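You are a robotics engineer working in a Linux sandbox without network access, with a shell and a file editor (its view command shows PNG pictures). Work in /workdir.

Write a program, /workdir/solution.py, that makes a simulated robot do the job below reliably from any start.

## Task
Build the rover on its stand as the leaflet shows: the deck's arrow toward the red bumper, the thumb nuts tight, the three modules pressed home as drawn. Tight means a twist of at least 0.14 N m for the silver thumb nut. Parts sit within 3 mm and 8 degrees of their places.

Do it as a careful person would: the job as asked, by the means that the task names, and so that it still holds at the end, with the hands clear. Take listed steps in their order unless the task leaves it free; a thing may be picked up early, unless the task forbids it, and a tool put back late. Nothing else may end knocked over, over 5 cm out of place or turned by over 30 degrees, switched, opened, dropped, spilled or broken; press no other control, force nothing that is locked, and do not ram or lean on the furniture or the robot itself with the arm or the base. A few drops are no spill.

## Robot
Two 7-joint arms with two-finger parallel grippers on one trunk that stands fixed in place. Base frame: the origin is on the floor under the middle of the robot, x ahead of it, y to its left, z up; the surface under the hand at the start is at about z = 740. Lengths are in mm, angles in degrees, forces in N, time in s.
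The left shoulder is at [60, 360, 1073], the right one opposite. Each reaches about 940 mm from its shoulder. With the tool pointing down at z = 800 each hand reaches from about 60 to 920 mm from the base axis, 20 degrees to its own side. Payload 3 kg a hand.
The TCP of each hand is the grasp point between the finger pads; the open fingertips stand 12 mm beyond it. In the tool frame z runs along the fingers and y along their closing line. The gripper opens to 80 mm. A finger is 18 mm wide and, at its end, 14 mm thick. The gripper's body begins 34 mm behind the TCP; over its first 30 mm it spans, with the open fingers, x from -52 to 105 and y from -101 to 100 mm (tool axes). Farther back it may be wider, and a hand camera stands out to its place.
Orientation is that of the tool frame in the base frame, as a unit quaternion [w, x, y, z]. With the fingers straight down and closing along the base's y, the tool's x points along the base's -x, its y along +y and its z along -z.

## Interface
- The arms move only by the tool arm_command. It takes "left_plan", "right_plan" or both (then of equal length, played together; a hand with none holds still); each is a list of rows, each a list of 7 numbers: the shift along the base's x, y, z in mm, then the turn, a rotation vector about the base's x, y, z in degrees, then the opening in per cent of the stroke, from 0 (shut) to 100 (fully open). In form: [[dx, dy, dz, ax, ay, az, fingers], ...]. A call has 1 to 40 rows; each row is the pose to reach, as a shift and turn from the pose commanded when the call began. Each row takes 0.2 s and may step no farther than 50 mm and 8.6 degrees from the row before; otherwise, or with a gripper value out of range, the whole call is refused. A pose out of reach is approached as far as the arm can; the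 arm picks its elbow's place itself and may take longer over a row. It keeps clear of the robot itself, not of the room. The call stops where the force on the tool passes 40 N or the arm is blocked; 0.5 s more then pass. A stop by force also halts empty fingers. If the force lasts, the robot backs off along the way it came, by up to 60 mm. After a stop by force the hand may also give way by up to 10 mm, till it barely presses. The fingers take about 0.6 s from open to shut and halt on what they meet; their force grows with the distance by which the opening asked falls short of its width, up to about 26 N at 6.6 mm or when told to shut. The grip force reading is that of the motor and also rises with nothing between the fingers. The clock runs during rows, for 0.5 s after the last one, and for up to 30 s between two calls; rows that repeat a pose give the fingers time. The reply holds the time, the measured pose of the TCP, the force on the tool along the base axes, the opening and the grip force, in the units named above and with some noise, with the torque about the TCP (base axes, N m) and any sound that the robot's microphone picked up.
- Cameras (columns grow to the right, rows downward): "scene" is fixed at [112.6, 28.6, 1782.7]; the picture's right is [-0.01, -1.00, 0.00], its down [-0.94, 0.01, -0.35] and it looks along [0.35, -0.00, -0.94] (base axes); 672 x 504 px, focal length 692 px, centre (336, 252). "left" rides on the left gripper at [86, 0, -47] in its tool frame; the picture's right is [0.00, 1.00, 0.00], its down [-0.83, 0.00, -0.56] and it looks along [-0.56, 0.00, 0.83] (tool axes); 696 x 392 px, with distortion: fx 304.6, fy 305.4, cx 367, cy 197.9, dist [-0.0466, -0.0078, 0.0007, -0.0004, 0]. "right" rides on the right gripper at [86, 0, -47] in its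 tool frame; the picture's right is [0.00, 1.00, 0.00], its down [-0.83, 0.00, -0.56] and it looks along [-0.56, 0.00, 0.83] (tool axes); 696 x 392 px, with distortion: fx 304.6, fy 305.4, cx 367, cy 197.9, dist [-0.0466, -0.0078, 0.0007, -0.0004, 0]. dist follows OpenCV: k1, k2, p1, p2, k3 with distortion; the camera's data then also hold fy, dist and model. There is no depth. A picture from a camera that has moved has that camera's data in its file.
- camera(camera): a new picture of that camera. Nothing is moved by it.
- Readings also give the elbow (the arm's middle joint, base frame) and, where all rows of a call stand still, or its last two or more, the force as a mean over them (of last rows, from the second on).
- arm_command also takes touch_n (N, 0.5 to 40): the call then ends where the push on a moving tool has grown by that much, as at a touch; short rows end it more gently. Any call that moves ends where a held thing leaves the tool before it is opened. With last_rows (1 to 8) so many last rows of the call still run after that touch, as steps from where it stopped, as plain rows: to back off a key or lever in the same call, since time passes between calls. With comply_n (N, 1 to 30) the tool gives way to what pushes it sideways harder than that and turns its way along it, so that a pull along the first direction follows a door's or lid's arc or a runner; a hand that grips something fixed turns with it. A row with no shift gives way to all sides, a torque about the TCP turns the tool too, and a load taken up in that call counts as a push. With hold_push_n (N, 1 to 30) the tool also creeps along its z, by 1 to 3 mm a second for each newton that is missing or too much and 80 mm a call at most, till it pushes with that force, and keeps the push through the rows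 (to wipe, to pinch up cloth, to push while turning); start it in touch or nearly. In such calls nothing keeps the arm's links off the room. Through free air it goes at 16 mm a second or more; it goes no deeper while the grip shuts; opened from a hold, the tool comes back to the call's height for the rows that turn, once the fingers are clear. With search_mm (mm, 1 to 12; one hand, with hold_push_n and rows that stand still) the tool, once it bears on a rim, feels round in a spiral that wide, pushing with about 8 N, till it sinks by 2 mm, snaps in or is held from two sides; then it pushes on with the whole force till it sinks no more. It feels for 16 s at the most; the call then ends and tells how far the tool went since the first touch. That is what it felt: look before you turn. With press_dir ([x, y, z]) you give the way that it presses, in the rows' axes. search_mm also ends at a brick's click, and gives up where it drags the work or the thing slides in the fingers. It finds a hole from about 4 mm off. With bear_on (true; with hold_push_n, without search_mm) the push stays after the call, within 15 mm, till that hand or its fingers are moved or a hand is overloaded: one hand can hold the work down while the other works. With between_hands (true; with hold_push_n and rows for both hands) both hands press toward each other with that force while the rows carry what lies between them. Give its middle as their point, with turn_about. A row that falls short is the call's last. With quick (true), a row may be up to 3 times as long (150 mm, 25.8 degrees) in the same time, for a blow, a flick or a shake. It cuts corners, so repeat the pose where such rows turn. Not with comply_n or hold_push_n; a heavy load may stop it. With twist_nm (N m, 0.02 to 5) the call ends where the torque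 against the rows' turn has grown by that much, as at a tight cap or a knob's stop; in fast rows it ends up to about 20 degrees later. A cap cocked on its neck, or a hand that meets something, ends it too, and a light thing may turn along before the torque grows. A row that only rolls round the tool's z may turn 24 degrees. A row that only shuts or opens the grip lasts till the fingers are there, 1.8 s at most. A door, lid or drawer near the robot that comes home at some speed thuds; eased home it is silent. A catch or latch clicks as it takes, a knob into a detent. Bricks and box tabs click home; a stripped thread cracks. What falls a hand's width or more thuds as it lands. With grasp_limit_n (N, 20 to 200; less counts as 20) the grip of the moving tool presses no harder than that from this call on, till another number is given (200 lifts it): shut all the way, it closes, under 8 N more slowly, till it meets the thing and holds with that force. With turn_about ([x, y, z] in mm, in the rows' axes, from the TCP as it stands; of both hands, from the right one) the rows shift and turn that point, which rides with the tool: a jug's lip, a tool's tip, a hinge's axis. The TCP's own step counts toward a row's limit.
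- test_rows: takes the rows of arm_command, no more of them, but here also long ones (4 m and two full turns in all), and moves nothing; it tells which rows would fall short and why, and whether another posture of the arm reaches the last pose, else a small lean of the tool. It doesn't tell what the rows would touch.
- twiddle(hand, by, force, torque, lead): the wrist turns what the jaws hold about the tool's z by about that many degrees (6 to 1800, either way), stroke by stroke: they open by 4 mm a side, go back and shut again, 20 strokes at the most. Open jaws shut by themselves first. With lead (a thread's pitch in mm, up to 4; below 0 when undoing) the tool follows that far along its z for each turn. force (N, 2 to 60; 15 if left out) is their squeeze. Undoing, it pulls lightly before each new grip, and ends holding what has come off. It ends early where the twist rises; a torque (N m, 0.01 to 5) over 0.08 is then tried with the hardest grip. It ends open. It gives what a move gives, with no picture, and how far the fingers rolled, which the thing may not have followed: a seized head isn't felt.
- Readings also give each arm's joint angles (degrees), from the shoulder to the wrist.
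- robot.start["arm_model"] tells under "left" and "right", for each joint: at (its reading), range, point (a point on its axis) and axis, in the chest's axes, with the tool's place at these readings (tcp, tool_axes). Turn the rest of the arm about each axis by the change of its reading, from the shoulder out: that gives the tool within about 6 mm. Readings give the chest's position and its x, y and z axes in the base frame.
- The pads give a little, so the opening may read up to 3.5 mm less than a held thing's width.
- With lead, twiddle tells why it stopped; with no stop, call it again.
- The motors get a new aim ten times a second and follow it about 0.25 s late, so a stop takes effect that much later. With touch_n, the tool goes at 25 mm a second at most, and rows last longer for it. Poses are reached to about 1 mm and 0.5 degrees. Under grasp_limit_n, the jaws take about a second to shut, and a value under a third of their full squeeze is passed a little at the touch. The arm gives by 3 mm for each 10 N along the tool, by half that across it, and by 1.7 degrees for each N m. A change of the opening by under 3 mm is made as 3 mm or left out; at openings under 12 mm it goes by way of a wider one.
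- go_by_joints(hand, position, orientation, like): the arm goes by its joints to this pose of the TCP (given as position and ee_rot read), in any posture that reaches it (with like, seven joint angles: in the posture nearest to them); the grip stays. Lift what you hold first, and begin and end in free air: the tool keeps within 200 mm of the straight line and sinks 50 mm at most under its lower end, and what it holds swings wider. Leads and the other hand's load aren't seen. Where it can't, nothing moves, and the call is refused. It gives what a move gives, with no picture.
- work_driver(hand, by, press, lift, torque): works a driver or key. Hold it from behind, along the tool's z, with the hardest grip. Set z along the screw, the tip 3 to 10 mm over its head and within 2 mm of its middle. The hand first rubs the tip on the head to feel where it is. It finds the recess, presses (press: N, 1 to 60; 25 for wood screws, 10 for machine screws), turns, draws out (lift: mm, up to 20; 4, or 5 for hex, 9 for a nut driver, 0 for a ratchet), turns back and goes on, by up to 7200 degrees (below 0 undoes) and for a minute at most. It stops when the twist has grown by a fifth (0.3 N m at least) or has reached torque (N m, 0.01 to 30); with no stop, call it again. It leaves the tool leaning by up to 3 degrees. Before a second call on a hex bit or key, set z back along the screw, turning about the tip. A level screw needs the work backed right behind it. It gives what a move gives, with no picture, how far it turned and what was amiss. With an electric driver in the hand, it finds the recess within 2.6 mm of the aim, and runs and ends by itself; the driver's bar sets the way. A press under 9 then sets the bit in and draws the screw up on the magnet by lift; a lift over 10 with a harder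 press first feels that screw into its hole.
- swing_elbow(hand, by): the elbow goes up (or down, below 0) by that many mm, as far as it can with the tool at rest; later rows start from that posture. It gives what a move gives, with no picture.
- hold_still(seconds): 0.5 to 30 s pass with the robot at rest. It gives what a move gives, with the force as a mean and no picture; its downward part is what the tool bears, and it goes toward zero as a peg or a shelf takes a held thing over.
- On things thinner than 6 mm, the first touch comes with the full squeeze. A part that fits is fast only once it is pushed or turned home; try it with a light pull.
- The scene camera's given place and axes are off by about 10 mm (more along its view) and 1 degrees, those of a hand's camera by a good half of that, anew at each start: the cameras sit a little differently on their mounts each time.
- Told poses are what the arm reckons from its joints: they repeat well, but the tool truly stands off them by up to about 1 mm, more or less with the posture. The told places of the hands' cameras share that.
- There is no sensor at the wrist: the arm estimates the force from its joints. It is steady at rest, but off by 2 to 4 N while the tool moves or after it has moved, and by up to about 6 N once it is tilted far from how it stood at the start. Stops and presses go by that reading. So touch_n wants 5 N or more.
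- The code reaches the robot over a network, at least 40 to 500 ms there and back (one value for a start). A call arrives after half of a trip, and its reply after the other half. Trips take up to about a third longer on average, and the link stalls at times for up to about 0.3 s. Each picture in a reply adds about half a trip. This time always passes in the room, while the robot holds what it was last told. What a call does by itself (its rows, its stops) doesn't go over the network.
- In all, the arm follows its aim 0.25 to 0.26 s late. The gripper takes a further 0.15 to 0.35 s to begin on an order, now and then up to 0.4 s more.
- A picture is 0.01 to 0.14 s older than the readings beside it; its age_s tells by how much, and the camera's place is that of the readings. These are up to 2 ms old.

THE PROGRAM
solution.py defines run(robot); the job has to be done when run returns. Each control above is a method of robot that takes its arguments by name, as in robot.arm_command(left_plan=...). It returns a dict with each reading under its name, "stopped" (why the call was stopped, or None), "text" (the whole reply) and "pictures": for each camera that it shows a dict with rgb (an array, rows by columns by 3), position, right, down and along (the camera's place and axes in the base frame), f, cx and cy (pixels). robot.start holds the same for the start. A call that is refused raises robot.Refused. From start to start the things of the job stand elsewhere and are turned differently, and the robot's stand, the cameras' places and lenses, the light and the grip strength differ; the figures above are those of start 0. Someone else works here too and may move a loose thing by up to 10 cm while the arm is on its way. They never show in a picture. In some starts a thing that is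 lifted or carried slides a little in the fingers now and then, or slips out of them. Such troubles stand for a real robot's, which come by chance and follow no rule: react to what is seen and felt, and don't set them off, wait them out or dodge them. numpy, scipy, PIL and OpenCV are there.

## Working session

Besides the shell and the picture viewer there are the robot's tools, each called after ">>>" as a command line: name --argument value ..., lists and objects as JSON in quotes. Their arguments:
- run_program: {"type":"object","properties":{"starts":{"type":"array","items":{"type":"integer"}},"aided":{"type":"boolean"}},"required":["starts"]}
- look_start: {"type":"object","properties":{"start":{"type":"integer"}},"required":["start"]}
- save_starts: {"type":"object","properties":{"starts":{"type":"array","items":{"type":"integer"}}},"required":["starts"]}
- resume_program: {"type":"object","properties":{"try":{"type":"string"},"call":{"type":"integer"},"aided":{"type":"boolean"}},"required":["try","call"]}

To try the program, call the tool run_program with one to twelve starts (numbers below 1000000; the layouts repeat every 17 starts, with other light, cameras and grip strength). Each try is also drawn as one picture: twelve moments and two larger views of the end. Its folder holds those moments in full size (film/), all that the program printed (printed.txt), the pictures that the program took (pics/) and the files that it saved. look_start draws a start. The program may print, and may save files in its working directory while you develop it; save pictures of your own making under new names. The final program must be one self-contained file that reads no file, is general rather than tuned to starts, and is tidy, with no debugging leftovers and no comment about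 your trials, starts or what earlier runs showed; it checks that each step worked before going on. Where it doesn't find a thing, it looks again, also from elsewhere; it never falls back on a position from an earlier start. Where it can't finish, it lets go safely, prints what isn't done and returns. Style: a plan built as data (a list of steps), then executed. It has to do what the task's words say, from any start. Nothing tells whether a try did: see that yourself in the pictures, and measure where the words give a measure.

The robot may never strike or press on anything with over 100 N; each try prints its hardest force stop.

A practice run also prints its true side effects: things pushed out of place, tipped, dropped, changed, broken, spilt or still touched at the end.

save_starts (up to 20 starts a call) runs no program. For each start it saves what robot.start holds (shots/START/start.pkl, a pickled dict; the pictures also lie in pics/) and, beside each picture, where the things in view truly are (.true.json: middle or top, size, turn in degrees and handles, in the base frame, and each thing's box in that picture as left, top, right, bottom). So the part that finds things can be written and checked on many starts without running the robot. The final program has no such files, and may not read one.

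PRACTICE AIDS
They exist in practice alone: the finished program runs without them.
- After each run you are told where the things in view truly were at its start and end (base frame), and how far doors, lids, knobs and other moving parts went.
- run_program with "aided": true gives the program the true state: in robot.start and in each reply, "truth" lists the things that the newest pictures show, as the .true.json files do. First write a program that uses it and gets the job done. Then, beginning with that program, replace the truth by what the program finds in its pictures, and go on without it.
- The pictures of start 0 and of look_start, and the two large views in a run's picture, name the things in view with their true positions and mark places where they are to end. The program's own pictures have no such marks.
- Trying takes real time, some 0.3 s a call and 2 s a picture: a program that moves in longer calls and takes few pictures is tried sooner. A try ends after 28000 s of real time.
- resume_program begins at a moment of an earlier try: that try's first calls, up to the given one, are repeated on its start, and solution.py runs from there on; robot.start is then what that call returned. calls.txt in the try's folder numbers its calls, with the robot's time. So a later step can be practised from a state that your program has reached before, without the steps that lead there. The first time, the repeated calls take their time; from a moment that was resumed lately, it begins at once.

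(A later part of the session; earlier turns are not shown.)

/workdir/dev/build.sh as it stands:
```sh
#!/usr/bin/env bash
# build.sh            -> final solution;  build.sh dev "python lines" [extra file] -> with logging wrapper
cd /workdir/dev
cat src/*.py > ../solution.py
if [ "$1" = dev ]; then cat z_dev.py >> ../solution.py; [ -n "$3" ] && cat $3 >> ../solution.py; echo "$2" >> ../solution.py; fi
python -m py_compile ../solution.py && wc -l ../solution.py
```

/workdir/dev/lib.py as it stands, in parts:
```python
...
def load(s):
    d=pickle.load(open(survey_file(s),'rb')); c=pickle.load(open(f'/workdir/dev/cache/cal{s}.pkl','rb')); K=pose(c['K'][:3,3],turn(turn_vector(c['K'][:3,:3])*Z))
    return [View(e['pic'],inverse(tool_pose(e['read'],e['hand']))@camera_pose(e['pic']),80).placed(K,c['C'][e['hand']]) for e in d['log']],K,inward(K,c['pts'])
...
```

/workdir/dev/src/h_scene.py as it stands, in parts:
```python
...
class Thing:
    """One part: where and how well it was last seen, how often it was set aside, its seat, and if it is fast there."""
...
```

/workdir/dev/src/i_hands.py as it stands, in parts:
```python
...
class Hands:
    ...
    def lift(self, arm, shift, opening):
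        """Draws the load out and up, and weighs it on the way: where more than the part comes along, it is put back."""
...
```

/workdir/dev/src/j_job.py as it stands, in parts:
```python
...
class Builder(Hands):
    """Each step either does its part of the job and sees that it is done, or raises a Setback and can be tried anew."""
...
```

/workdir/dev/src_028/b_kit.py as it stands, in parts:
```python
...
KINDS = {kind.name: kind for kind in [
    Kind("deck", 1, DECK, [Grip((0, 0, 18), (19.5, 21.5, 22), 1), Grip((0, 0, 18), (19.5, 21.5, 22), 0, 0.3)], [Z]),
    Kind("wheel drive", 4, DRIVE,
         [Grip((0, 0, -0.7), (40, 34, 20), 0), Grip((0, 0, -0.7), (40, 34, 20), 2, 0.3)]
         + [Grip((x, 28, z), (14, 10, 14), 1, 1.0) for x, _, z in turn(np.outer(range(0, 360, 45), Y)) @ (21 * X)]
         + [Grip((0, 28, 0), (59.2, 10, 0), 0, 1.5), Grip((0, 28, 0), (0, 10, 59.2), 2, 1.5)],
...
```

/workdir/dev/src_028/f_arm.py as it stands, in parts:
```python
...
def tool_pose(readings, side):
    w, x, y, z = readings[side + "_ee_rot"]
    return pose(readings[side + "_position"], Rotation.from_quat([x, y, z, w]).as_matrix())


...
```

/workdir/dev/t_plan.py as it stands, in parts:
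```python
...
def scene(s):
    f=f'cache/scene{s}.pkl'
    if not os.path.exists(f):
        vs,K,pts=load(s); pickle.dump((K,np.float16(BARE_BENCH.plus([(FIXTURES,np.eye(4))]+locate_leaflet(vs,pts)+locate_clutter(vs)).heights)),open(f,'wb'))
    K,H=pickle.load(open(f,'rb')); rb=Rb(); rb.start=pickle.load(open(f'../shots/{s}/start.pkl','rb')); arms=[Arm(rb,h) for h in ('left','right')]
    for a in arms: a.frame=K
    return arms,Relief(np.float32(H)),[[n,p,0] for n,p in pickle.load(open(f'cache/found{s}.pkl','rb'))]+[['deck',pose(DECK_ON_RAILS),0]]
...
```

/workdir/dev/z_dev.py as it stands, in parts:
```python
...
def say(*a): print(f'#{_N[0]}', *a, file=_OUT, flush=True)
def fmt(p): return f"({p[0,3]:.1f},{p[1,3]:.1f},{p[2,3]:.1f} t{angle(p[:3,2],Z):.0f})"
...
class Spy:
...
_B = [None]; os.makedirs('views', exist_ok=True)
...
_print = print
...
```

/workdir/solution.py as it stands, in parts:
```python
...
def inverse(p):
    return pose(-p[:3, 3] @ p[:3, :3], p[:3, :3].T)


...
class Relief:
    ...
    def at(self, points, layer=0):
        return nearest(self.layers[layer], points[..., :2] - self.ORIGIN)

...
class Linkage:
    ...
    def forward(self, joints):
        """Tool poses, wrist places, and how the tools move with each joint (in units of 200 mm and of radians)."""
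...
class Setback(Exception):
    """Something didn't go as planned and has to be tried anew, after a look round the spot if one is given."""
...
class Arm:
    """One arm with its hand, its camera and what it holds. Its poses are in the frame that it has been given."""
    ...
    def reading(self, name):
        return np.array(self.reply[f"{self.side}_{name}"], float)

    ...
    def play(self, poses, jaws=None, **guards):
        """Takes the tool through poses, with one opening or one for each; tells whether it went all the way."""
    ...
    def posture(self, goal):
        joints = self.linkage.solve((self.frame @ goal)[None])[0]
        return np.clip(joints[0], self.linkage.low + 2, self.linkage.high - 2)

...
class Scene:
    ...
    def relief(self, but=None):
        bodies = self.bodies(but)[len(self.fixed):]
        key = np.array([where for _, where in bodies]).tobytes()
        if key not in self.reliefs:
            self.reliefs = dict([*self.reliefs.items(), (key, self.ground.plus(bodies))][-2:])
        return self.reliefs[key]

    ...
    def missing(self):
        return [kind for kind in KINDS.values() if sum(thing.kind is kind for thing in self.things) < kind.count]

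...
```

```bash
cd /workdir/dev; (python dry.py "[12,14,16]" > /tmp/dry_new_c.txt 2>&1 &) ; cat > x_lift.py <<'E'
def run(robot):
    robot = Spy(robot); now = robot.start; robot.start = pickle.load(open('/workdir/shots/3/start.pkl', 'rb'))
    b = Builder(robot); a = b.arms[1]; a.reply = now; a.commanded = tool_pose(now, 'right'); a.jaws = 0
    a.load = Thing(KINDS['range sensor'], a.tool)
    def show(tag): _print(tag, [(t['name'], t['centre']) for t in robot.camera(camera='scene')['truth'] if t['name'] in ('rover deck', 'motor driver')])
    show('before')
    try: b.lift(a, 3 * Z, 60)
    except Setback as e: _print(e)
    show('after')
E
bash build.sh dev '' x_lift.py
```

```text
2522 ../solution.py
```

>>> resume_program --try "028_start343" --call 1189 --aided true

```text
start 343: the program ran to its end; ended at 2139 s after 7 calls; force stops 0; side effects: none; picture: runs/030_start343/film.png
truly, at the start (base frame, mm): wheel drive middle [555.0, 222.0, 781.0], turned -91.0 degrees; wheel drive middle [536.0, 398.0, 768.0], turned -26.0 degrees; wheel drive middle [617.0, 204.0, 773.0], turned 145.0 degrees; wheel drive middle [650.0, 357.0, 768.0], turned -161.0 degrees; rover battery middle [749.0, 265.0, 757.0], turned 57.0 degrees; deck spacer middle [468.0, 168.0, 760.0], turned -83.0 degrees; deck spacer middle [531.0, -244.0, 760.0], turned 66.0 degrees; deck spacer middle [546.0, -298.0, 760.0], turned 132.0 degrees; deck spacer middle [756.0, -20.0, 746.0], turned -84.0 degrees; rover deck middle [678.0, -223.0, 781.0], turned -90.0 degrees; silver thumb nut middle [594.0, 5.0, 754.0], turned -16.0 degrees; silver thumb nut middle [555.0, -2.0, 754.0], turned -9.0 degrees; silver thumb nut middle [451.0, -309.0, 750.0], turned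 -88.0 degrees; silver thumb nut middle [465.0, 92.0, 754.0], turned 42.0 degrees; motor driver middle [740.0, -85.0, 758.0], turned 109.0 degrees; rover controller middle [536.0, -413.0, 746.0], turned 118.0 degrees
truly, at the end (base frame, mm): wheel drive middle [691.0, 116.0, 793.0], turned 90.0 degrees; wheel drive middle [624.0, 115.0, 793.0], turned -90.0 degrees; wheel drive middle [624.0, -53.0, 793.0], turned -90.0 degrees; wheel drive middle [692.0, -52.0, 793.0], turned 90.0 degrees; rover battery middle [658.0, 32.0, 792.0], turned -90.0 degrees; deck spacer middle [694.0, -8.0, 794.0], turned 7.0 degrees; deck spacer middle [622.0, 72.0, 794.0], turned 85.0 degrees; deck spacer middle [622.0, -9.0, 794.0], turned 127.0 degrees; rover deck middle [658.0, 31.0, 827.0], turned -90.0 degrees; silver thumb nut middle [622.0, 71.0, 815.0], turned 43.0 degrees; silver thumb nut middle [694.0, -8.0, 815.0], turned -172.0 degrees; silver thumb nut middle [622.0, -9.0, 815.0], turned -31.0 degrees; silver thumb nut middle [694.0, 72.0, 815.0], turned -113.0 degrees; motor driver middle [659.0, 109.0, 821.0], turned -90.0 degrees; rover controller middle [658.0, -49.0, 817.0], turned -90.0 degrees; range sensor middle [565.0, 221.0, 779.0], turned -11.0 degrees
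before [('rover deck', [659.0, 31.0, 827.0]), ('motor driver', [659.0, 109.0, 821.0])]
something came up with the range sensor
after [('rover deck', [658.0, 31.0, 827.0]), ('motor driver', [659.0, 109.0, 821.0])]
```

```bash
cd /workdir/dev; cut -c1-130 ../runs/030_start343/log.txt; cut -c1-60 /tmp/dry_new_c.txt; grep -c FAILED /tmp/dry_new_c.txt; bash build.sh
```

```text
#2   . arm r 4 [562.5, 223.2, 781.8] F [-0.8, 2.8, -15.2] M [0.38, -0.29, 0.23] op 46.5 42.6 q[60, 72, -2, 49, -44, 71, -63] 5.6s
#3   . arm r 3 [562.5, 223.3, 781.9] F [-5.6, -2.4, -7.7] M [0.01, -0.04, -0.07] op 46.5 43.6 q[60, 72, -2, 49, -44, 71, -63] 4.1s
#4   . arm r 2 [562.5, 223.3, 782.0] F [-9.3, -8.4, -0.1] M [0.73, -0.59, 0.66] op 46.5 42.8 q[60, 72, -3, 48, -44, 71, -63] 3.8s
#5   . arm r 2 [562.5, 223.3, 782.1] F [-1.7, -2.9, -0.4] M [0.08, -0.29, 0.29] op 60.5 0.0 q[60, 72, -3, 49, -44, 71, -63] 4.3s
#6   . arm r 6 [535.4, 245.2, 817.3] F [-2.5, -3.0, -0.1] M [0.35, -0.25, 0.41] op 60.5 0.0 q[62, 69, -2, 48, -43, 75, -63] 1.2s
12 135s [spa(31,99,t91) r12.9 4/0 t90]; [con(156,-72,t1) r0.
14 54s [thu(24,-59,t2) l2.6 9/18 t0]; [ran(207,104,t101) r14
16 61s [thu(15,-63,t2) l1.6 15/15 t0]; [thu(351,-201,t53) r3
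0
2419 ../solution.py
```

```bash
cd /workdir/dev; cp -r src src_031; cat > x_drop2.py <<'E'
_swing, _RD, _DROPS, _NO = Arm.swing, np.random.default_rng(), [0], [0]
def _dropping(self, goal, like=None):
    if self.load and like is None and _DROPS[0] < 4 and self.load.kind.name != 'deck' and _RD.random() < (0.35 if self.load.kind.count == 1 else 0.15):
        u = np.linspace(0.05, 1, 40)[:, None]; q = (1 - u) * self.reading("joint angles") + u * self.posture(goal)
        T = inverse(self.frame) @ self.linkage.forward(q)[0]; p = (T @ self.held)[:, :3, 3]
        over = np.flatnonzero((abs(p[:, 1]) < 60) & (p[:, 0] > -125) & (p[:, 0] < 355) & (_B[0].scene.relief(self.load).at(p) > 20))
        if len(over):
            k = _RD.choice(over); _DROPS[0] += 1
            _swing(self, T[k], q[k])
            say('DROP', self.load.kind.name, fmt(self.tool @ self.held))
            self.play([self.aim] * 3, self.reading("opening") + 14)
            self.play([self.aim] * 3, 0)
            raise Setback("test drop")
    return _swing(self, goal, like)
Arm.swing = _dropping
class _Enough(BaseException): pass
def print(*a, **k):
    if 'file' in k: return _print(*a, **k)
    say('PRINT', *a)
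    if a[0].startswith(('Not done', 'The rover')): _print(*[x[:60] for x in a])
    _NO[0] = _NO[0] + 1 if 'lies where' in a[0] and _B[0].scene.missing() else 0
    if _NO[0] > 2: _print('CUT', a[0]); raise _Enough
_run2 = run
def run(robot):
    try: _run2(robot)
    except _Enough: pass
E
bash build.sh dev '' x_drop2.py
```

```text
2539 ../solution.py
```

>>> run_program --starts '[255,256,257,258,260,261,263,265,266,268,269,270]' --aided true

```text
start 255: the program ran to its end; ended at 2113 s after 1352 calls; force stops 0; side effects: none; picture: runs/031_start255/film.png
truly, at the start (base frame, mm): wheel drive middle [543.0, 297.0, 768.0], turned -74.0 degrees; wheel drive middle [450.0, 284.0, 768.0], turned -122.0 degrees; wheel drive middle [660.0, 140.0, 763.0], turned -35.0 degrees; wheel drive middle [426.0, 184.0, 768.0], turned 38.0 degrees; rover battery middle [467.0, 25.0, 757.0], turned -18.0 degrees; deck spacer middle [371.0, -132.0, 760.0], turned -82.0 degrees; deck spacer middle [627.0, -137.0, 760.0], turned -90.0 degrees; deck spacer middle [478.0, -243.0, 760.0], turned -12.0 degrees; deck spacer middle [693.0, -418.0, 752.0], turned 34.0 degrees; rover deck middle [578.0, -323.0, 781.0], turned -90.0 degrees; silver thumb nut middle [352.0, 109.0, 750.0], turned 91.0 degrees; silver thumb nut middle [405.0, -285.0, 754.0], turned -3.0 degrees; silver thumb nut middle [427.0, -137.0, 754.0], turned -80.0 degrees; silver thumb nut middle [500.0, -105.0, 754.0], turned 88.0 degrees; motor driver middle [494.0, -294.0, 757.0], turned 31.0 degrees; rover controller middle [483.0, -177.0, 754.0], turned -7.0 degrees
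truly, at the end (base frame, mm): wheel drive middle [593.0, -152.0, 793.0], turned 90.0 degrees; wheel drive middle [525.0, -152.0, 793.0], turned -90.0 degrees; wheel drive middle [524.0, 16.0, 793.0], turned -90.0 degrees; wheel drive middle [592.0, 16.0, 793.0], turned 91.0 degrees; rover battery middle [558.0, -68.0, 792.0], turned 91.0 degrees; deck spacer middle [522.0, -28.0, 794.0], turned 159.0 degrees; deck spacer middle [522.0, -108.0, 794.0], turned 42.0 degrees; rover deck middle [559.0, -69.0, 827.0], turned -90.0 degrees; silver thumb nut middle [522.0, -108.0, 815.0], turned -132.0 degrees; silver thumb nut middle [522.0, -28.0, 815.0], turned -140.0 degrees; silver thumb nut middle [594.0, -28.0, 815.0], turned -117.0 degrees; silver thumb nut middle [594.0, -108.0, 815.0], turned 7.0 degrees; motor driver middle [558.0, 9.0, 821.0], turned -90.0 degrees; rover controller middle [559.0, -149.0, 817.0], turned -90.0 degrees; range sensor middle [558.0, -70.0, 856.0], turned -90.0 degrees
The rover is built.

start 256: the program ran to its end; ended at 3820 s after 2058 calls; force stops 2, the hardest at 55 N; side effects: rover controller is still touched; picture: runs/031_start256/film.png
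truly, at the start (base frame, mm): wheel drive middle [355.0, 272.0, 781.0], turned -90.0 degrees; wheel drive middle [301.0, 444.0, 768.0], turned 50.0 degrees; wheel drive middle [402.0, 384.0, 768.0], turned 32.0 degrees; wheel drive middle [538.0, 383.0, 768.0], turned 176.0 degrees; rover battery middle [369.0, 139.0, 757.0], turned -163.0 degrees; deck spacer middle [273.0, -15.0, 760.0], turned 30.0 degrees; deck spacer middle [404.0, -242.0, 760.0], turned -59.0 degrees; deck spacer middle [400.0, -100.0, 760.0], turned -116.0 degrees; deck spacer middle [393.0, -296.0, 760.0], turned 68.0 degrees; rover deck middle [478.0, -173.0, 781.0], turned -90.0 degrees; silver thumb nut middle [291.0, -69.0, 754.0], turned 15.0 degrees; silver thumb nut middle [257.0, 83.0, 750.0], turned 58.0 degrees; silver thumb nut middle [255.0, 201.0, 748.0], turned 147.0 degrees; silver thumb nut middle [255.0, -233.0, 748.0], turned -150.0 degrees; motor driver middle [334.0, -143.0, 758.0], turned -79.0 degrees; rover controller middle [331.0, -7.0, 754.0], turned -24.0 degrees
truly, at the end (base frame, mm): wheel drive middle [425.0, 166.0, 793.0], turned -90.0 degrees; wheel drive middle [492.0, -2.0, 793.0], turned 90.0 degrees; wheel drive middle [492.0, 166.0, 793.0], turned 90.0 degrees; wheel drive middle [425.0, -2.0, 793.0], turned -90.0 degrees; rover deck middle [458.0, 82.0, 827.0], turned -89.0 degrees; silver thumb nut middle [495.0, 122.0, 815.0], turned -36.0 degrees; silver thumb nut middle [494.0, 42.0, 815.0], turned 36.0 degrees; silver thumb nut middle [423.0, 122.0, 815.0], turned 159.0 degrees; silver thumb nut middle [422.0, 42.0, 815.0], turned -57.0 degrees; motor driver middle [333.0, -143.0, 758.0], turned -79.0 degrees; rover controller middle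 [400.0, -358.0, 1182.0], turned 180.0 degrees; range sensor middle [324.0, -327.0, 754.0], turned -90.0 degrees
CUT press the controller: no controller lies where a hand can take it

start 257: the program ran to its end; ended at 1228 s after 774 calls; force stops 0; side effects: rover drive on the floor; picture: runs/031_start257/film.png
truly, at the start (base frame, mm): wheel drive middle [288.0, 222.0, 768.0], turned 58.0 degrees; wheel drive middle [422.0, 310.0, 768.0], turned -11.0 degrees; wheel drive middle [352.0, 413.0, 767.0], turned 21.0 degrees; wheel drive middle [547.0, 230.0, 763.0], turned -90.0 degrees; rover battery middle [294.0, 56.0, 757.0], turned 133.0 degrees; deck spacer middle [271.0, -66.0, 760.0], turned -24.0 degrees; deck spacer middle [377.0, -111.0, 760.0], turned 9.0 degrees; deck spacer middle [581.0, -32.0, 752.0], turned -119.0 degrees; deck spacer middle [384.0, -13.0, 760.0], turned -157.0 degrees; rover deck middle [478.0, -223.0, 781.0], turned -90.0 degrees; silver thumb nut middle [535.0, 22.0, 754.0], turned -54.0 degrees; silver thumb nut middle [251.0, 137.0, 750.0], turned 97.0 degrees; silver thumb nut middle [256.0, -140.0, 750.0], turned 95.0 degrees; silver thumb nut middle [300.0, -231.0, 754.0], turned -26.0 degrees; motor driver middle [411.0, -369.0, 750.0], turned 116.0 degrees; rover controller middle [365.0, -218.0, 755.0], turned -144.0 degrees
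truly, at the end (base frame, mm): wheel drive middle [423.0, 117.0, 793.0], turned -89.0 degrees; wheel drive middle [492.0, 117.0, 793.0], turned 91.0 degrees; wheel drive middle [493.0, -51.0, 793.0], turned 90.0 degrees; rover battery middle [294.0, 56.0, 757.0], turned 133.0 degrees; deck spacer middle [250.0, -50.0, 746.0], turned 49.0 degrees; deck spacer middle [377.0, -111.0, 760.0], turned 9.0 degrees; deck spacer middle [581.0, -32.0, 752.0], turned -119.0 degrees; deck spacer middle [384.0, -13.0, 760.0], turned -157.0 degrees; rover deck middle [478.0, -223.0, 781.0], turned -90.0 degrees; silver thumb nut middle [535.0, 22.0, 754.0], turned -54.0 degrees; silver thumb nut middle [251.0, 137.0, 750.0], turned 97.0 degrees; silver thumb nut middle [256.0, -140.0, 750.0], turned 95.0 degrees; silver thumb nut middle [300.0, -231.0, 754.0], turned -26.0 degrees; motor driver middle [411.0, -369.0, 750.0], turned 116.0 degrees; rover controller middle [365.0, -218.0, 755.0], turned -144.0 degrees; range sensor middle [331.0, -393.0, 749.0], turned -54.0 degrees
CUT place the front right wheel drive: no wheel drive lies where a hand can take it

start 258: the program ran to its end; ended at 2882 s after 1590 calls; force stops 0; side effects: none; picture: runs/031_start258/film.png
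truly, at the start (base frame, mm): wheel drive middle [555.0, 222.0, 781.0], turned -91.0 degrees; wheel drive middle [536.0, 398.0, 768.0], turned -26.0 degrees; wheel drive middle [617.0, 204.0, 773.0], turned 145.0 degrees; wheel drive middle [650.0, 357.0, 768.0], turned -161.0 degrees; rover battery middle [749.0, 265.0, 757.0], turned 57.0 degrees; deck spacer middle [468.0, 168.0, 760.0], turned -83.0 degrees; deck spacer middle [531.0, -244.0, 760.0], turned 66.0 degrees; deck spacer middle [546.0, -298.0, 760.0], turned 132.0 degrees; deck spacer middle [756.0, -20.0, 746.0], turned -84.0 degrees; rover deck middle [678.0, -223.0, 781.0], turned -90.0 degrees; silver thumb nut middle [594.0, 5.0, 754.0], turned -16.0 degrees; silver thumb nut middle [555.0, -2.0, 754.0], turned -9.0 degrees; silver thumb nut middle [451.0, -309.0, 750.0], turned -88.0 degrees; silver thumb nut middle [465.0, 92.0, 754.0], turned 42.0 degrees; motor driver middle [740.0, -85.0, 758.0], turned 109.0 degrees; rover controller middle [536.0, -413.0, 746.0], turned 118.0 degrees
truly, at the end (base frame, mm): wheel drive middle [692.0, 115.0, 793.0], turned 90.0 degrees; wheel drive middle [692.0, -53.0, 793.0], turned 90.0 degrees; wheel drive middle [624.0, 115.0, 793.0], turned -90.0 degrees; wheel drive middle [624.0, -53.0, 793.0], turned -90.0 degrees; rover battery middle [658.0, 31.0, 793.0], turned 90.0 degrees; deck spacer middle [694.0, 72.0, 794.0], turned -100.0 degrees; deck spacer middle [694.0, -8.0, 794.0], turned -94.0 degrees; deck spacer middle [622.0, 72.0, 794.0], turned -143.0 degrees; rover deck middle [659.0, 31.0, 827.0], turned -90.0 degrees; silver thumb nut middle [694.0, 71.0, 815.0], turned 164.0 degrees; silver thumb nut middle [622.0, 71.0, 815.0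], turned 23.0 degrees; silver thumb nut middle [622.0, -9.0, 815.0], turned 77.0 degrees; silver thumb nut middle [694.0, -9.0, 815.0], turned -100.0 degrees; motor driver middle [658.0, 109.0, 821.0], turned -90.0 degrees; rover controller middle [660.0, -49.0, 817.0], turned -90.0 degrees; range sensor middle [659.0, 29.0, 856.0], turned -90.0 degrees
The rover is built.

start 260: the program ran to its end; ended at 2492 s after 1332 calls; force stops 0; side effects: none; picture: runs/031_start260/film.png
truly, at the start (base frame, mm): wheel drive middle [573.0, 289.0, 768.0], turned 59.0 degrees; wheel drive middle [469.0, 164.0, 768.0], turned 134.0 degrees; wheel drive middle [510.0, 34.0, 768.0], turned -141.0 degrees; wheel drive middle [721.0, 130.0, 763.0], turned -77.0 degrees; rover battery middle [430.0, -58.0, 757.0], turned -73.0 degrees; deck spacer middle [420.0, -177.0, 760.0], turned 1.0 degrees; deck spacer middle [504.0, -330.0, 760.0], turned -33.0 degrees; deck spacer middle [527.0, -247.0, 760.0], turned 69.0 degrees; deck spacer middle [626.0, -447.0, 760.0], turned -179.0 degrees; rover deck middle [628.0, -323.0, 781.0], turned -90.0 degrees; silver thumb nut middle [401.0, 151.0, 750.0], turned -86.0 degrees; silver thumb nut middle [417.0, -125.0, 754.0], turned -113.0 degrees; silver thumb nut middle [466.0, -279.0, 754.0], turned -13.0 degrees; silver thumb nut middle [414.0, 106.0, 754.0], turned -169.0 degrees; motor driver middle [555.0, -298.0, 757.0], turned 19.0 degrees; rover controller middle [730.0, -189.0, 746.0], turned -129.0 degrees
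truly, at the end (base frame, mm): wheel drive middle [574.0, 16.0, 793.0], turned -90.0 degrees; wheel drive middle [642.0, 15.0, 793.0], turned 90.0 degrees; wheel drive middle [642.0, -152.0, 793.0], turned 90.0 degrees; wheel drive middle [574.0, -152.0, 793.0], turned -90.0 degrees; rover battery middle [608.0, -68.0, 792.0], turned -90.0 degrees; deck spacer middle [572.0, -28.0, 794.0], turned -33.0 degrees; deck spacer middle [572.0, -108.0, 794.0], turned -20.0 degrees; rover deck middle [607.0, -69.0, 827.0], turned -90.0 degrees; silver thumb nut middle [571.0, -28.0, 815.0], turned -58.0 degrees; silver thumb nut middle [643.0, -28.0, 815.0], turned 70.0 degrees; silver thumb nut middle [644.0, -108.0, 815.0], turned -86.0 degrees; silver thumb nut middle [572.0, -108.0, 815.0], turned -33.0 degrees; motor driver middle [607.0, 9.0, 821.0], turned -90.0 degrees; rover controller middle [607.0, -149.0, 817.0], turned -90.0 degrees; range sensor middle [607.0, -71.0, 856.0], turned -90.0 degrees
The rover is built.

start 261: the program ran to its end; ended at 2394 s after 1457 calls; force stops 0; side effects: none; picture: runs/031_start261/film.png
truly, at the start (base frame, mm): wheel drive middle [630.0, 253.0, 768.0], turned -165.0 degrees; wheel drive middle [564.0, 158.0, 781.0], turned -43.0 degrees; wheel drive middle [681.0, 173.0, 760.0], turned -90.0 degrees; wheel drive middle [432.0, 336.0, 768.0], turned 102.0 degrees; rover battery middle [421.0, 64.0, 757.0], turned 137.0 degrees; deck spacer middle [364.0, 285.0, 760.0], turned 81.0 degrees; deck spacer middle [473.0, -150.0, 760.0], turned 11.0 degrees; deck spacer middle [666.0, -142.0, 752.0], turned 21.0 degrees; deck spacer middle [512.0, -249.0, 760.0], turned 163.0 degrees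; rover deck middle [578.0, -273.0, 781.0], turned -90.0 degrees; silver thumb nut middle [356.0, 143.0, 749.0], turned 116.0 degrees; silver thumb nut middle [377.0, -399.0, 754.0], turned -107.0 degrees; silver thumb nut middle [651.0, -15.0, 748.0], turned -87.0 degrees; silver thumb nut middle [374.0, -87.0, 754.0], turned 52.0 degrees; motor driver middle [463.0, -240.0, 762.0], turned -90.0 degrees; rover controller middle [653.0, -79.0, 746.0], turned 175.0 degrees
truly, at the end (base frame, mm): wheel drive middle [524.0, 65.0, 793.0], turned -90.0 degrees; wheel drive middle [592.0, 65.0, 793.0], turned 90.0 degrees; wheel drive middle [591.0, -103.0, 793.0], turned 90.0 degrees; wheel drive middle [523.0, -103.0, 793.0], turned -90.0 degrees; rover battery middle [558.0, -19.0, 793.0], turned -90.0 degrees; deck spacer middle [521.0, -58.0, 794.0], turned 151.0 degrees; deck spacer middle [594.0, 21.0, 794.0], turned -111.0 degrees; deck spacer middle [593.0, -58.0, 794.0], turned 105.0 degrees; deck spacer middle [522.0, 22.0, 794.0], turned 79.0 degrees; rover deck middle [557.0, -18.0, 827.0], turned -90.0 degrees; silver thumb nut middle [522.0, -58.0, 815.0], turned -126.0 degrees; silver thumb nut middle [522.0, 22.0, 815.0], turned -170.0 degrees; silver thumb nut middle [594.0, 21.0, 815.0], turned -88.0 degrees; silver thumb nut middle [594.0, -59.0, 815.0], turned -143.0 degrees; motor driver middle [557.0, 60.0, 821.0], turned -90.0 degrees; rover controller middle [558.0, -99.0, 817.0], turned -90.0 degrees
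The rover is built.

start 263: the program ran to its end; ended at 1174 s after 646 calls; force stops 0; side effects: none; picture: runs/031_start263/film.png
truly, at the start (base frame, mm): wheel drive middle [357.0, 211.0, 768.0], turned -12.0 degrees; wheel drive middle [367.0, 274.0, 768.0], turned -90.0 degrees; wheel drive middle [475.0, 160.0, 773.0], turned 115.0 degrees; wheel drive middle [587.0, 215.0, 768.0], turned 174.0 degrees; rover battery middle [334.0, 58.0, 757.0], turned -33.0 degrees; deck spacer middle [335.0, -268.0, 760.0], turned -162.0 degrees; deck spacer middle [585.0, -154.0, 760.0], turned -8.0 degrees; deck spacer middle [448.0, -319.0, 760.0], turned -92.0 degrees; deck spacer middle [443.0, -185.0, 760.0], turned 148.0 degrees; rover deck middle [528.0, -273.0, 781.0], turned -90.0 degrees; silver thumb nut middle [351.0, -150.0, 754.0], turned -3.0 degrees; silver thumb nut middle [375.0, -13.0, 754.0], turned 26.0 degrees; silver thumb nut middle [321.0, -321.0, 754.0], turned 53.0 degrees; silver thumb nut middle [322.0, -213.0, 754.0], turned -122.0 degrees; motor driver middle [377.0, -311.0, 757.0], turned -172.0 degrees; rover controller middle [602.0, -94.0, 752.0], turned 107.0 degrees
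truly, at the end (base frame, mm): wheel drive middle [474.0, 65.0, 793.0], turned -90.0 degrees; wheel drive middle [542.0, -102.0, 793.0], turned 90.0 degrees; wheel drive middle [474.0, -102.0, 793.0], turned -90.0 degrees; wheel drive middle [542.0, 66.0, 793.0], turned 90.0 degrees; rover battery middle [508.0, -19.0, 793.0], turned -90.0 degrees; deck spacer middle [544.0, -58.0, 794.0], turned -55.0 degrees; deck spacer middle [544.0, 21.0, 794.0], turned -121.0 degrees; deck spacer middle [471.0, 22.0, 794.0], turned 14.0 degrees; deck spacer middle [532.0, -52.0, 788.0], turned 178.0 degrees; rover deck middle [528.0, -273.0, 781.0], turned -90.0 degrees; silver thumb nut middle [351.0, -150.0, 754.0], turned -3.0 degrees; silver thumb nut middle [375.0, -13.0, 754.0], turned 26.0 degrees; silver thumb nut middle [321.0, -321.0, 754.0], turned 53.0 degrees; silver thumb nut middle [322.0, -213.0, 754.0], turned -122.0 degrees; motor driver middle [377.0, -311.0, 757.0], turned -172.0 degrees; rover controller middle [603.0, -94.0, 752.0], turned 108.0 degrees
Not done: place the front right spacer, check the parts under the deck

start 265: the program ran to its end; ended at 2437 s after 1622 calls; force stops 1, the hardest at 51 N; side effects: none; picture: runs/031_start265/film.png
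truly, at the start (base frame, mm): wheel drive middle [379.0, 148.0, 768.0], turned 77.0 degrees; wheel drive middle [687.0, 156.0, 765.0], turned -62.0 degrees; wheel drive middle [558.0, 133.0, 768.0], turned -110.0 degrees; wheel drive middle [646.0, 323.0, 763.0], turned -74.0 degrees; rover battery middle [446.0, 12.0, 757.0], turned -78.0 degrees; deck spacer middle [373.0, 42.0, 760.0], turned -154.0 degrees; deck spacer middle [634.0, -114.0, 760.0], turned 69.0 degrees; deck spacer middle [501.0, -202.0, 760.0], turned -169.0 degrees; deck spacer middle [736.0, -297.0, 752.0], turned 60.0 degrees; rover deck middle [578.0, -273.0, 781.0], turned -90.0 degrees; silver thumb nut middle [351.0, -21.0, 750.0], turned 69.0 degrees; silver thumb nut middle [405.0, -301.0, 754.0], turned 150.0 degrees; silver thumb nut middle [355.0, -143.0, 748.0], turned -67.0 degrees; silver thumb nut middle [418.0, -86.0, 754.0], turned 146.0 degrees; motor driver middle [495.0, -452.0, 750.0], turned -18.0 degrees; rover controller middle [507.0, -270.0, 754.0], turned 168.0 degrees
truly, at the end (base frame, mm): wheel drive middle [592.0, -101.0, 793.0], turned 90.0 degrees; wheel drive middle [524.0, -102.0, 793.0], turned -90.0 degrees; wheel drive middle [592.0, 66.0, 793.0], turned 90.0 degrees; wheel drive middle [524.0, 66.0, 793.0], turned -89.0 degrees; rover battery middle [558.0, -18.0, 792.0], turned 90.0 degrees; deck spacer middle [522.0, 22.0, 794.0], turned 126.0 degrees; deck spacer middle [522.0, -57.0, 794.0], turned -1.0 degrees; rover deck middle [557.0, -18.0, 827.0], turned -90.0 degrees; silver thumb nut middle [522.0, -58.0, 815.0], turned -93.0 degrees; silver thumb nut middle [522.0, 22.0, 815.0], turned 71.0 degrees; silver thumb nut middle [594.0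, -57.0, 815.0], turned -154.0 degrees; silver thumb nut middle [594.0, 23.0, 815.0], turned -117.0 degrees; motor driver middle [557.0, 60.0, 820.0], turned -90.0 degrees; rover controller middle [558.0, -98.0, 817.0], turned -89.0 degrees; range sensor middle [557.0, -19.0, 856.0], turned -90.0 degrees
The rover is built.

start 266: the program ran to its end; ended at 2324 s after 1560 calls; force stops 0; side effects: none; picture: runs/031_start266/film.png
truly, at the start (base frame, mm): wheel drive middle [358.0, 218.0, 768.0], turned -163.0 degrees; wheel drive middle [589.0, 241.0, 765.0], turned 111.0 degrees; wheel drive middle [492.0, 279.0, 768.0], turned 32.0 degrees; wheel drive middle [546.0, 374.0, 768.0], turned -134.0 degrees; rover battery middle [400.0, 139.0, 757.0], turned 125.0 degrees; deck spacer middle [305.0, -50.0, 752.0], turned -60.0 degrees; deck spacer middle [592.0, -28.0, 760.0], turned -99.0 degrees; deck spacer middle [480.0, -368.0, 752.0], turned 103.0 degrees; deck spacer middle [385.0, -304.0, 760.0], turned -165.0 degrees; rover deck middle [528.0, -223.0, 781.0], turned -90.0 degrees; silver thumb nut middle [348.0, -201.0, 754.0], turned 148.0 degrees; silver thumb nut middle [317.0, 8.0, 754.0], turned 30.0 degrees; silver thumb nut middle [316.0, 85.0, 754.0], turned 29.0 degrees; silver thumb nut middle [349.0, -277.0, 754.0], turned 130.0 degrees; motor driver middle [617.0, -223.0, 750.0], turned -65.0 degrees; rover controller middle [395.0, -394.0, 746.0], turned 36.0 degrees
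truly, at the end (base frame, mm): wheel drive middle [542.0, -51.0, 793.0], turned 90.0 degrees; wheel drive middle [542.0, 117.0, 793.0], turned 90.0 degrees; wheel drive middle [474.0, 117.0, 793.0], turned -90.0 degrees; wheel drive middle [474.0, -51.0, 793.0], turned -90.0 degrees; deck spacer middle [544.0, -7.0, 794.0], turned -140.0 degrees; deck spacer middle [544.0, 73.0, 794.0], turned 163.0 degrees; deck spacer middle [472.0, 73.0, 794.0], turned 138.0 degrees; rover deck middle [508.0, 33.0, 827.0], turned -90.0 degrees; silver thumb nut middle [472.0, 73.0, 815.0], turned 29.0 degrees; silver thumb nut middle [544.0, 73.0, 815.0], turned -14.0 degrees; silver thumb nut middle [544.0, -7.0, 815.0], turned -99.0 degrees; silver thumb nut middle [472.0, -7.0, 815.0], turned -129.0 degrees; motor driver middle [508.0, 111.0, 820.0], turned -90.0 degrees; rover controller middle [509.0, -47.0, 817.0], turned -90.0 degrees; range sensor middle [508.0, 31.0, 856.0], turned -90.0 degrees
The rover is built.

start 268: the program ran to its end; ended at 2194 s after 1398 calls; force stops 1, the hardest at 40 N; side effects: none; picture: runs/031_start268/film.png
truly, at the start (base frame, mm): wheel drive middle [586.0, 91.0, 765.0], turned 79.0 degrees; wheel drive middle [376.0, 195.0, 768.0], turned -119.0 degrees; wheel drive middle [383.0, 86.0, 779.0], turned -132.0 degrees; wheel drive middle [607.0, 197.0, 763.0], turned -84.0 degrees; rover battery middle [333.0, -66.0, 757.0], turned -1.0 degrees; deck spacer middle [318.0, -231.0, 760.0], turned -110.0 degrees; deck spacer middle [625.0, -184.0, 752.0], turned 121.0 degrees; deck spacer middle [435.0, -486.0, 760.0], turned 32.0 degrees; deck spacer middle [385.0, -231.0, 760.0], turned -58.0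 degrees; rover deck middle [528.0, -373.0, 781.0], turned -90.0 degrees; silver thumb nut middle [325.0, -143.0, 754.0], turned -155.0 degrees; silver thumb nut middle [351.0, -347.0, 754.0], turned 68.0 degrees; silver thumb nut middle [444.0, -111.0, 754.0], turned -114.0 degrees; silver thumb nut middle [338.0, -471.0, 754.0], turned 86.0 degrees; motor driver middle [627.0, -389.0, 750.0], turned 33.0 degrees; rover controller middle [481.0, -573.0, 746.0], turned -58.0 degrees
truly, at the end (base frame, mm): wheel drive middle [542.0, -35.0, 793.0], turned 90.0 degrees; wheel drive middle [474.0, -35.0, 793.0], turned -90.0 degrees; wheel drive middle [474.0, -202.0, 793.0], turned -90.0 degrees; wheel drive middle [542.0, -202.0, 793.0], turned 90.0 degrees; rover deck middle [508.0, -119.0, 827.0], turned -91.0 degrees; silver thumb nut middle [544.0, -78.0, 815.0], turned -24.0 degrees; silver thumb nut middle [544.0, -158.0, 815.0], turned -4.0 degrees; silver thumb nut middle [472.0, -78.0, 815.0], turned -121.0 degrees; silver thumb nut middle [472.0, -158.0, 815.0], turned -8.0 degrees; motor driver middle [509.0, -41.0, 821.0], turned -91.0 degrees; rover controller middle [508.0, -198.0, 818.0], turned -90.0 degrees; range sensor middle [508.0, -120.0, 856.0], turned -90.0 degrees
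The rover is built.

start 269: the program ran to its end; ended at 3688 s after 2056 calls; force stops 0; side effects: none; picture: runs/031_start269/film.png
truly, at the start (base frame, mm): wheel drive middle [402.0, 200.0, 772.0], turned -10.0 degrees; wheel drive middle [287.0, 41.0, 768.0], turned 133.0 degrees; wheel drive middle [531.0, 224.0, 765.0], turned 75.0 degrees; wheel drive middle [421.0, 350.0, 768.0], turned 101.0 degrees; rover battery middle [280.0, 217.0, 757.0], turned -178.0 degrees; deck spacer middle [324.0, -105.0, 760.0], turned -57.0 degrees; deck spacer middle [582.0, -237.0, 752.0], turned -5.0 degrees; deck spacer middle [563.0, -47.0, 752.0], turned -53.0 degrees; deck spacer middle [463.0, -392.0, 752.0], turned -116.0 degrees; rover deck middle [478.0, -223.0, 781.0], turned -90.0 degrees; silver thumb nut middle [292.0, -165.0, 754.0], turned 108.0 degrees; silver thumb nut middle [539.0, 24.0, 754.0], turned 75.0 degrees; silver thumb nut middle [399.0, 8.0, 754.0], turned -174.0 degrees; silver thumb nut middle [278.0, -277.0, 754.0], turned 126.0 degrees; motor driver middle [351.0, -162.0, 757.0], turned 74.0 degrees; rover controller middle [364.0, -253.0, 758.0], turned -90.0 degrees
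truly, at the end (base frame, mm): wheel drive middle [424.0, 117.0, 793.0], turned -90.0 degrees; wheel drive middle [492.0, 117.0, 793.0], turned 90.0 degrees; wheel drive middle [491.0, -51.0, 793.0], turned 90.0 degrees; wheel drive middle [424.0, -52.0, 793.0], turned -90.0 degrees; deck spacer middle [494.0, 73.0, 794.0], turned -149.0 degrees; deck spacer middle [494.0, -7.0, 794.0], turned -84.0 degrees; rover deck middle [458.0, 33.0, 827.0], turned -90.0 degrees; silver thumb nut middle [422.0, 73.0, 815.0], turned -34.0 degrees; silver thumb nut middle [494.0, -7.0, 815.0], turned -9.0 degrees; silver thumb nut middle [494.0, 73.0, 815.0], turned -118.0 degrees; silver thumb nut middle [422.0, -7.0, 815.0], turned 163.0 degrees; motor driver middle [458.0, 111.0, 821.0], turned -90.0 degrees; rover controller middle [458.0, -47.0, 817.0], turned -91.0 degrees; range sensor middle [458.0, 30.0, 863.0], turned -90.0 degrees
Not done: press the range sensor, check the rover

start 270: the program ran to its end; ended at 2150 s after 1311 calls; force stops 0; side effects: none; picture: runs/031_start270/film.png
truly, at the start (base frame, mm): wheel drive middle [331.0, 145.0, 768.0], turned 131.0 degrees; wheel drive middle [483.0, 296.0, 768.0], turned 20.0 degrees; wheel drive middle [608.0, 299.0, 763.0], turned -85.0 degrees; wheel drive middle [523.0, 395.0, 768.0], turned -15.0 degrees; rover battery middle [330.0, 302.0, 757.0], turned 150.0 degrees; deck spacer middle [319.0, 87.0, 760.0], turned 3.0 degrees; deck spacer middle [447.0, -130.0, 760.0], turned 144.0 degrees; deck spacer middle [381.0, -113.0, 760.0], turned 163.0 degrees; deck spacer middle [624.0, -128.0, 752.0], turned 71.0 degrees; rover deck middle [528.0, -223.0, 781.0], turned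 -90.0 degrees; silver thumb nut middle [378.0, 7.0, 754.0], turned -128.0 degrees; silver thumb nut middle [599.0, 28.0, 750.0], turned -94.0 degrees; silver thumb nut middle [325.0, -234.0, 754.0], turned -44.0 degrees; silver thumb nut middle [317.0, 12.0, 754.0], turned -16.0 degrees; motor driver middle [416.0, -43.0, 758.0], turned 81.0 degrees; rover controller middle [410.0, -229.0, 755.0], turned -140.0 degrees
truly, at the end (base frame, mm): wheel drive middle [542.0, 116.0, 793.0], turned 90.0 degrees; wheel drive middle [474.0, 116.0, 793.0], turned -90.0 degrees; wheel drive middle [542.0, -51.0, 793.0], turned 90.0 degrees; wheel drive middle [474.0, -51.0, 793.0], turned -90.0 degrees; deck spacer middle [472.0, 72.0, 794.0], turned 17.0 degrees; rover deck middle [508.0, 32.0, 827.0], turned -91.0 degrees; silver thumb nut middle [544.0, 73.0, 815.0], turned -48.0 degrees; silver thumb nut middle [544.0, -7.0, 815.0], turned 85.0 degrees; silver thumb nut middle [472.0, -7.0, 815.0], turned -86.0 degrees; silver thumb nut middle [472.0, 73.0, 815.0], turned 148.0 degrees; motor driver middle [509.0, 110.0, 820.0], turned -91.0 degrees; rover controller middle [507.0, -48.0, 817.0], turned -91.0 degrees; range sensor middle [508.0, 30.0, 856.0], turned -90.0 degrees
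The rover is built.
```

```bash
cd /workdir/dev; bash build.sh
```

```text
2419 ../solution.py
```

```bash
cd /workdir/runs; cat 031_start*/log.txt | grep -c " DROP"; for s in 256 263 269; do echo "== $s"; grep -E "DROP|PRINT|DRAG|passed its limit" 031_start$s/log.txt | grep -v "test drop" | cut -c1-125 | awk '{k=$0; sub(/^#[0-9]+/,"",k); if(k!=p)print; p=k}' | tail -12; done; for s in 256 265 268; do echo "== $s"; grep -E "TAKE|DRAG|DROP| \. |passed its limit| look" 031_start$s/log.txt | grep -B5 "passed its limit" | sed 's/ M \[.*\] op/ op/; s/  */ /g' | cut -c1-110; done
```

```text
39
== 256
#133 DROP wheel drive (-94.7,41.8,109.6 t5)
#175 PRINT place the rear left wheel drive: the left hand didn't get all the way (stopped in row 4 (left hand): the held thin
#266 PRINT place the front left wheel drive: the wheel drive didn't come up
#424 PRINT place the front right wheel drive: the left hand didn't get all the way (stopped (left hand): the held thing left 
#500 DROP battery (0.5,0.2,124.7 t0)
#660   NOTE ['stopped in row 1 (right hand): the force on the tool passed its limit at 55 N (the readings are from after the 
#1243 DROP controller (78.3,-41.5,125.6 t1)
#1302 PRINT place the controller: the jaws missed the controller
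#1420   NOTE ['stopped in row 1 (left hand): the force on the tool passed its limit at 40 N (the readings are from after the 
#1422 PRINT place the controller: the jaws missed the controller
#1642 PRINT press the controller: the controller isn't where it was
#1795 PRINT press the controller: no controller lies where a hand can take it
== 263
#548 PRINT place the front right spacer: no spacer lies where a hand can take it
#567 DRAG spacer False (33.8,24.4,47.6 t91) (33.8,24.4,47.6 t91)
#567 PRINT place the front right spacer: no spacer lies where a hand can take it
#586 DRAG spacer False (33.9,24.2,47.8 t89) (33.9,24.2,47.8 t89)
#586 PRINT place the front right spacer: no spacer lies where a hand can take it
#605 DRAG spacer False (33.9,24.5,47.6 t91) (33.9,24.5,47.6 t91)
#605 PRINT place the front right spacer: no spacer lies where a hand can take it
#624 DRAG spacer False (33.7,24.5,47.5 t91) (33.7,24.5,47.5 t91)
#624 PRINT place the front right spacer: no spacer lies where a hand can take it
#643 DRAG spacer False (34.0,24.4,47.8 t91) (34.0,24.4,47.8 t91)
#643 PRINT place the front right spacer: no spacer lies where a hand can take it
#643 PRINT Not done: place the front right spacer, check the parts under the deck, place the deck, place the rear left thumb 
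== 269
#138 PRINT make room round the chassis: the range sensor isn't where it was
#180 PRINT make room round the chassis: the jaws missed the range sensor
#443 DROP spacer (-34.4,39.9,119.0 t0)
#653 PRINT place the front right spacer: the right hand didn't get all the way (stopped (right hand): the held thing left the
#722 PRINT place the front right spacer: the spacer has slipped out
#1380 DROP motor driver (-30.0,-3.8,151.7 t5)
#1434 PRINT place the motor driver: the motor driver isn't where it was
#1664 PRINT place the range sensor: the range sensor doesn't sit in its place
#1692 DROP range sensor (47.9,-11.8,124.8 t180)
#1754 DROP range sensor (38.9,-31.6,159.4 t81)
#1833 PRINT press the range sensor: the right hand was stopped over the rover
#2052 PRINT Not done: press the range sensor, check the rover
== 256
#655 . go_ r 0 [399.0, -292.8, 815.1] F [1.1, 0.6, -0.9] op 26.3 0.1 q[4, 4, 6, 160, -5, 22, -180] 2.8s
#657 look
#658 . arm r 6 [395.7, -295.0, 785.7] F [1.2, 0.6, -0.6] op 26.3 0.0 q[9, 10, 0, 160, -4, 16, -182] 1.4s
#659 . arm r 5 [393.4, -295.5, 766.0] F [3.0, -0.2, 0.8] op 26.3 0.1 q[9, 14, 0, 159, -5, 12, -181] 1.1s
#660 . arm r 2 [393.0, -295.3, 766.5] F [0.4, 1.6, 3.5] op 11.4 40.2 q[8, 14, 1, 159, -4, 13, -182] 1.8s
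#660 NOTE ['stopped in row 1 (right hand): the force on the tool passed its limit at 55 N (the readings are fr
--
#1415 . go_ l 0 [456.2, 38.4, 875.8] F [-2.4, 1.3, -1.9] op 73.0 0.1 q[31, 11, 5, 138, 49, 26, -93] 1.1s
#1417 look
#1418 . arm l 6 [454.9, 25.9, 849.0] F [-2.8, 1.0, -1.1] op 73.0 0.1 q[32, 16, 6, 136, 49, 23, -92] 1.1s
#1419 . arm l 5 [453.3, 18.5, 830.4] F [-2.3, 0.8, -0.9] op 73.0 0.1 q[35, 19, 5, 135, 53, 21, -95] 0.9s
#1420 . arm l 2 [453.7, 17.9, 834.8] F [-1.9, -1.6, 0.8] op 0.0 30.1 q[35, 18, 5, 135, 52, 21, -94] 3.4s
#1420 NOTE ['stopped in row 1 (left hand): the force on the tool passed its limit at 40 N (the readings are fr
== 265
#1086 . arm l 7 [387.7, 30.4, 783.0] F [0.8, 0.4, -0.3] op 35.3 0.0 q[43, 21, 1, 142, -1, 16, -87] 1.5s
#1087 . arm l 5 [387.4, 30.9, 762.9] F [0.4, -0.6, -1.1] op 35.3 0.0 q[43, 24, 1, 141, -2, 13, -86] 1.0s
#1088 . arm l 2 [387.4, 31.0, 762.9] F [0.4, -0.5, -1.1] op 20.5 31.0 q[43, 24, 1, 141, -2, 13, -86] 1.4s
#1089 . arm l 4 [387.4, 30.7, 771.1] F [-0.9, -0.7, 0.0] op 20.1 31.2 q[43, 23, 1, 142, -2, 14, -86] 2.4s
#1090 . arm l 2 [387.2, 30.9, 772.3] F [-2.0, 0.2, -0.6] op 0.0 22.4 q[43, 23, 1, 142, -2, 14, -86] 3.6s
#1090 NOTE ['stopped in row 2 (left hand): the force on the tool passed its limit at 51 N (the readings are fr
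== 268
#1229 . arm r 1 [505.9, -200.4, 839.0] F [1.7, -2.6, 7.4] op 0.0 33.1 q[19, 13, 0, 142, 0, 23, -70] 3.0s
#1230 . arm r 1 [505.9, -200.5, 838.7] F [1.8, -0.5, 9.3] op 0.0 33.1 q[19, 13, 0, 142, 0, 23, -70] 2.8s
#1231 . arm r 1 [506.1, -201.0, 838.2] F [1.4, -1.4, 10.9] op 0.0 33.4 q[19, 13, 0, 142, 0, 23, -70] 3.3s
#1232 . arm r 1 [506.1, -201.0, 837.7] F [3.3, -1.5, 10.9] op 0.0 33.3 q[19, 13, 0, 142, 0, 23, -70] 3.8s
#1233 . arm r 1 [505.6, -201.2, 837.3] F [1.1, -1.7, -2.2] op 0.0 33.4 q[19, 13, 0, 142, 0, 23, -70] 5.0s
#1233 NOTE ['stopped in row 1 (left hand): the force on the tool passed its limit at 40 N (the readings are fr
```

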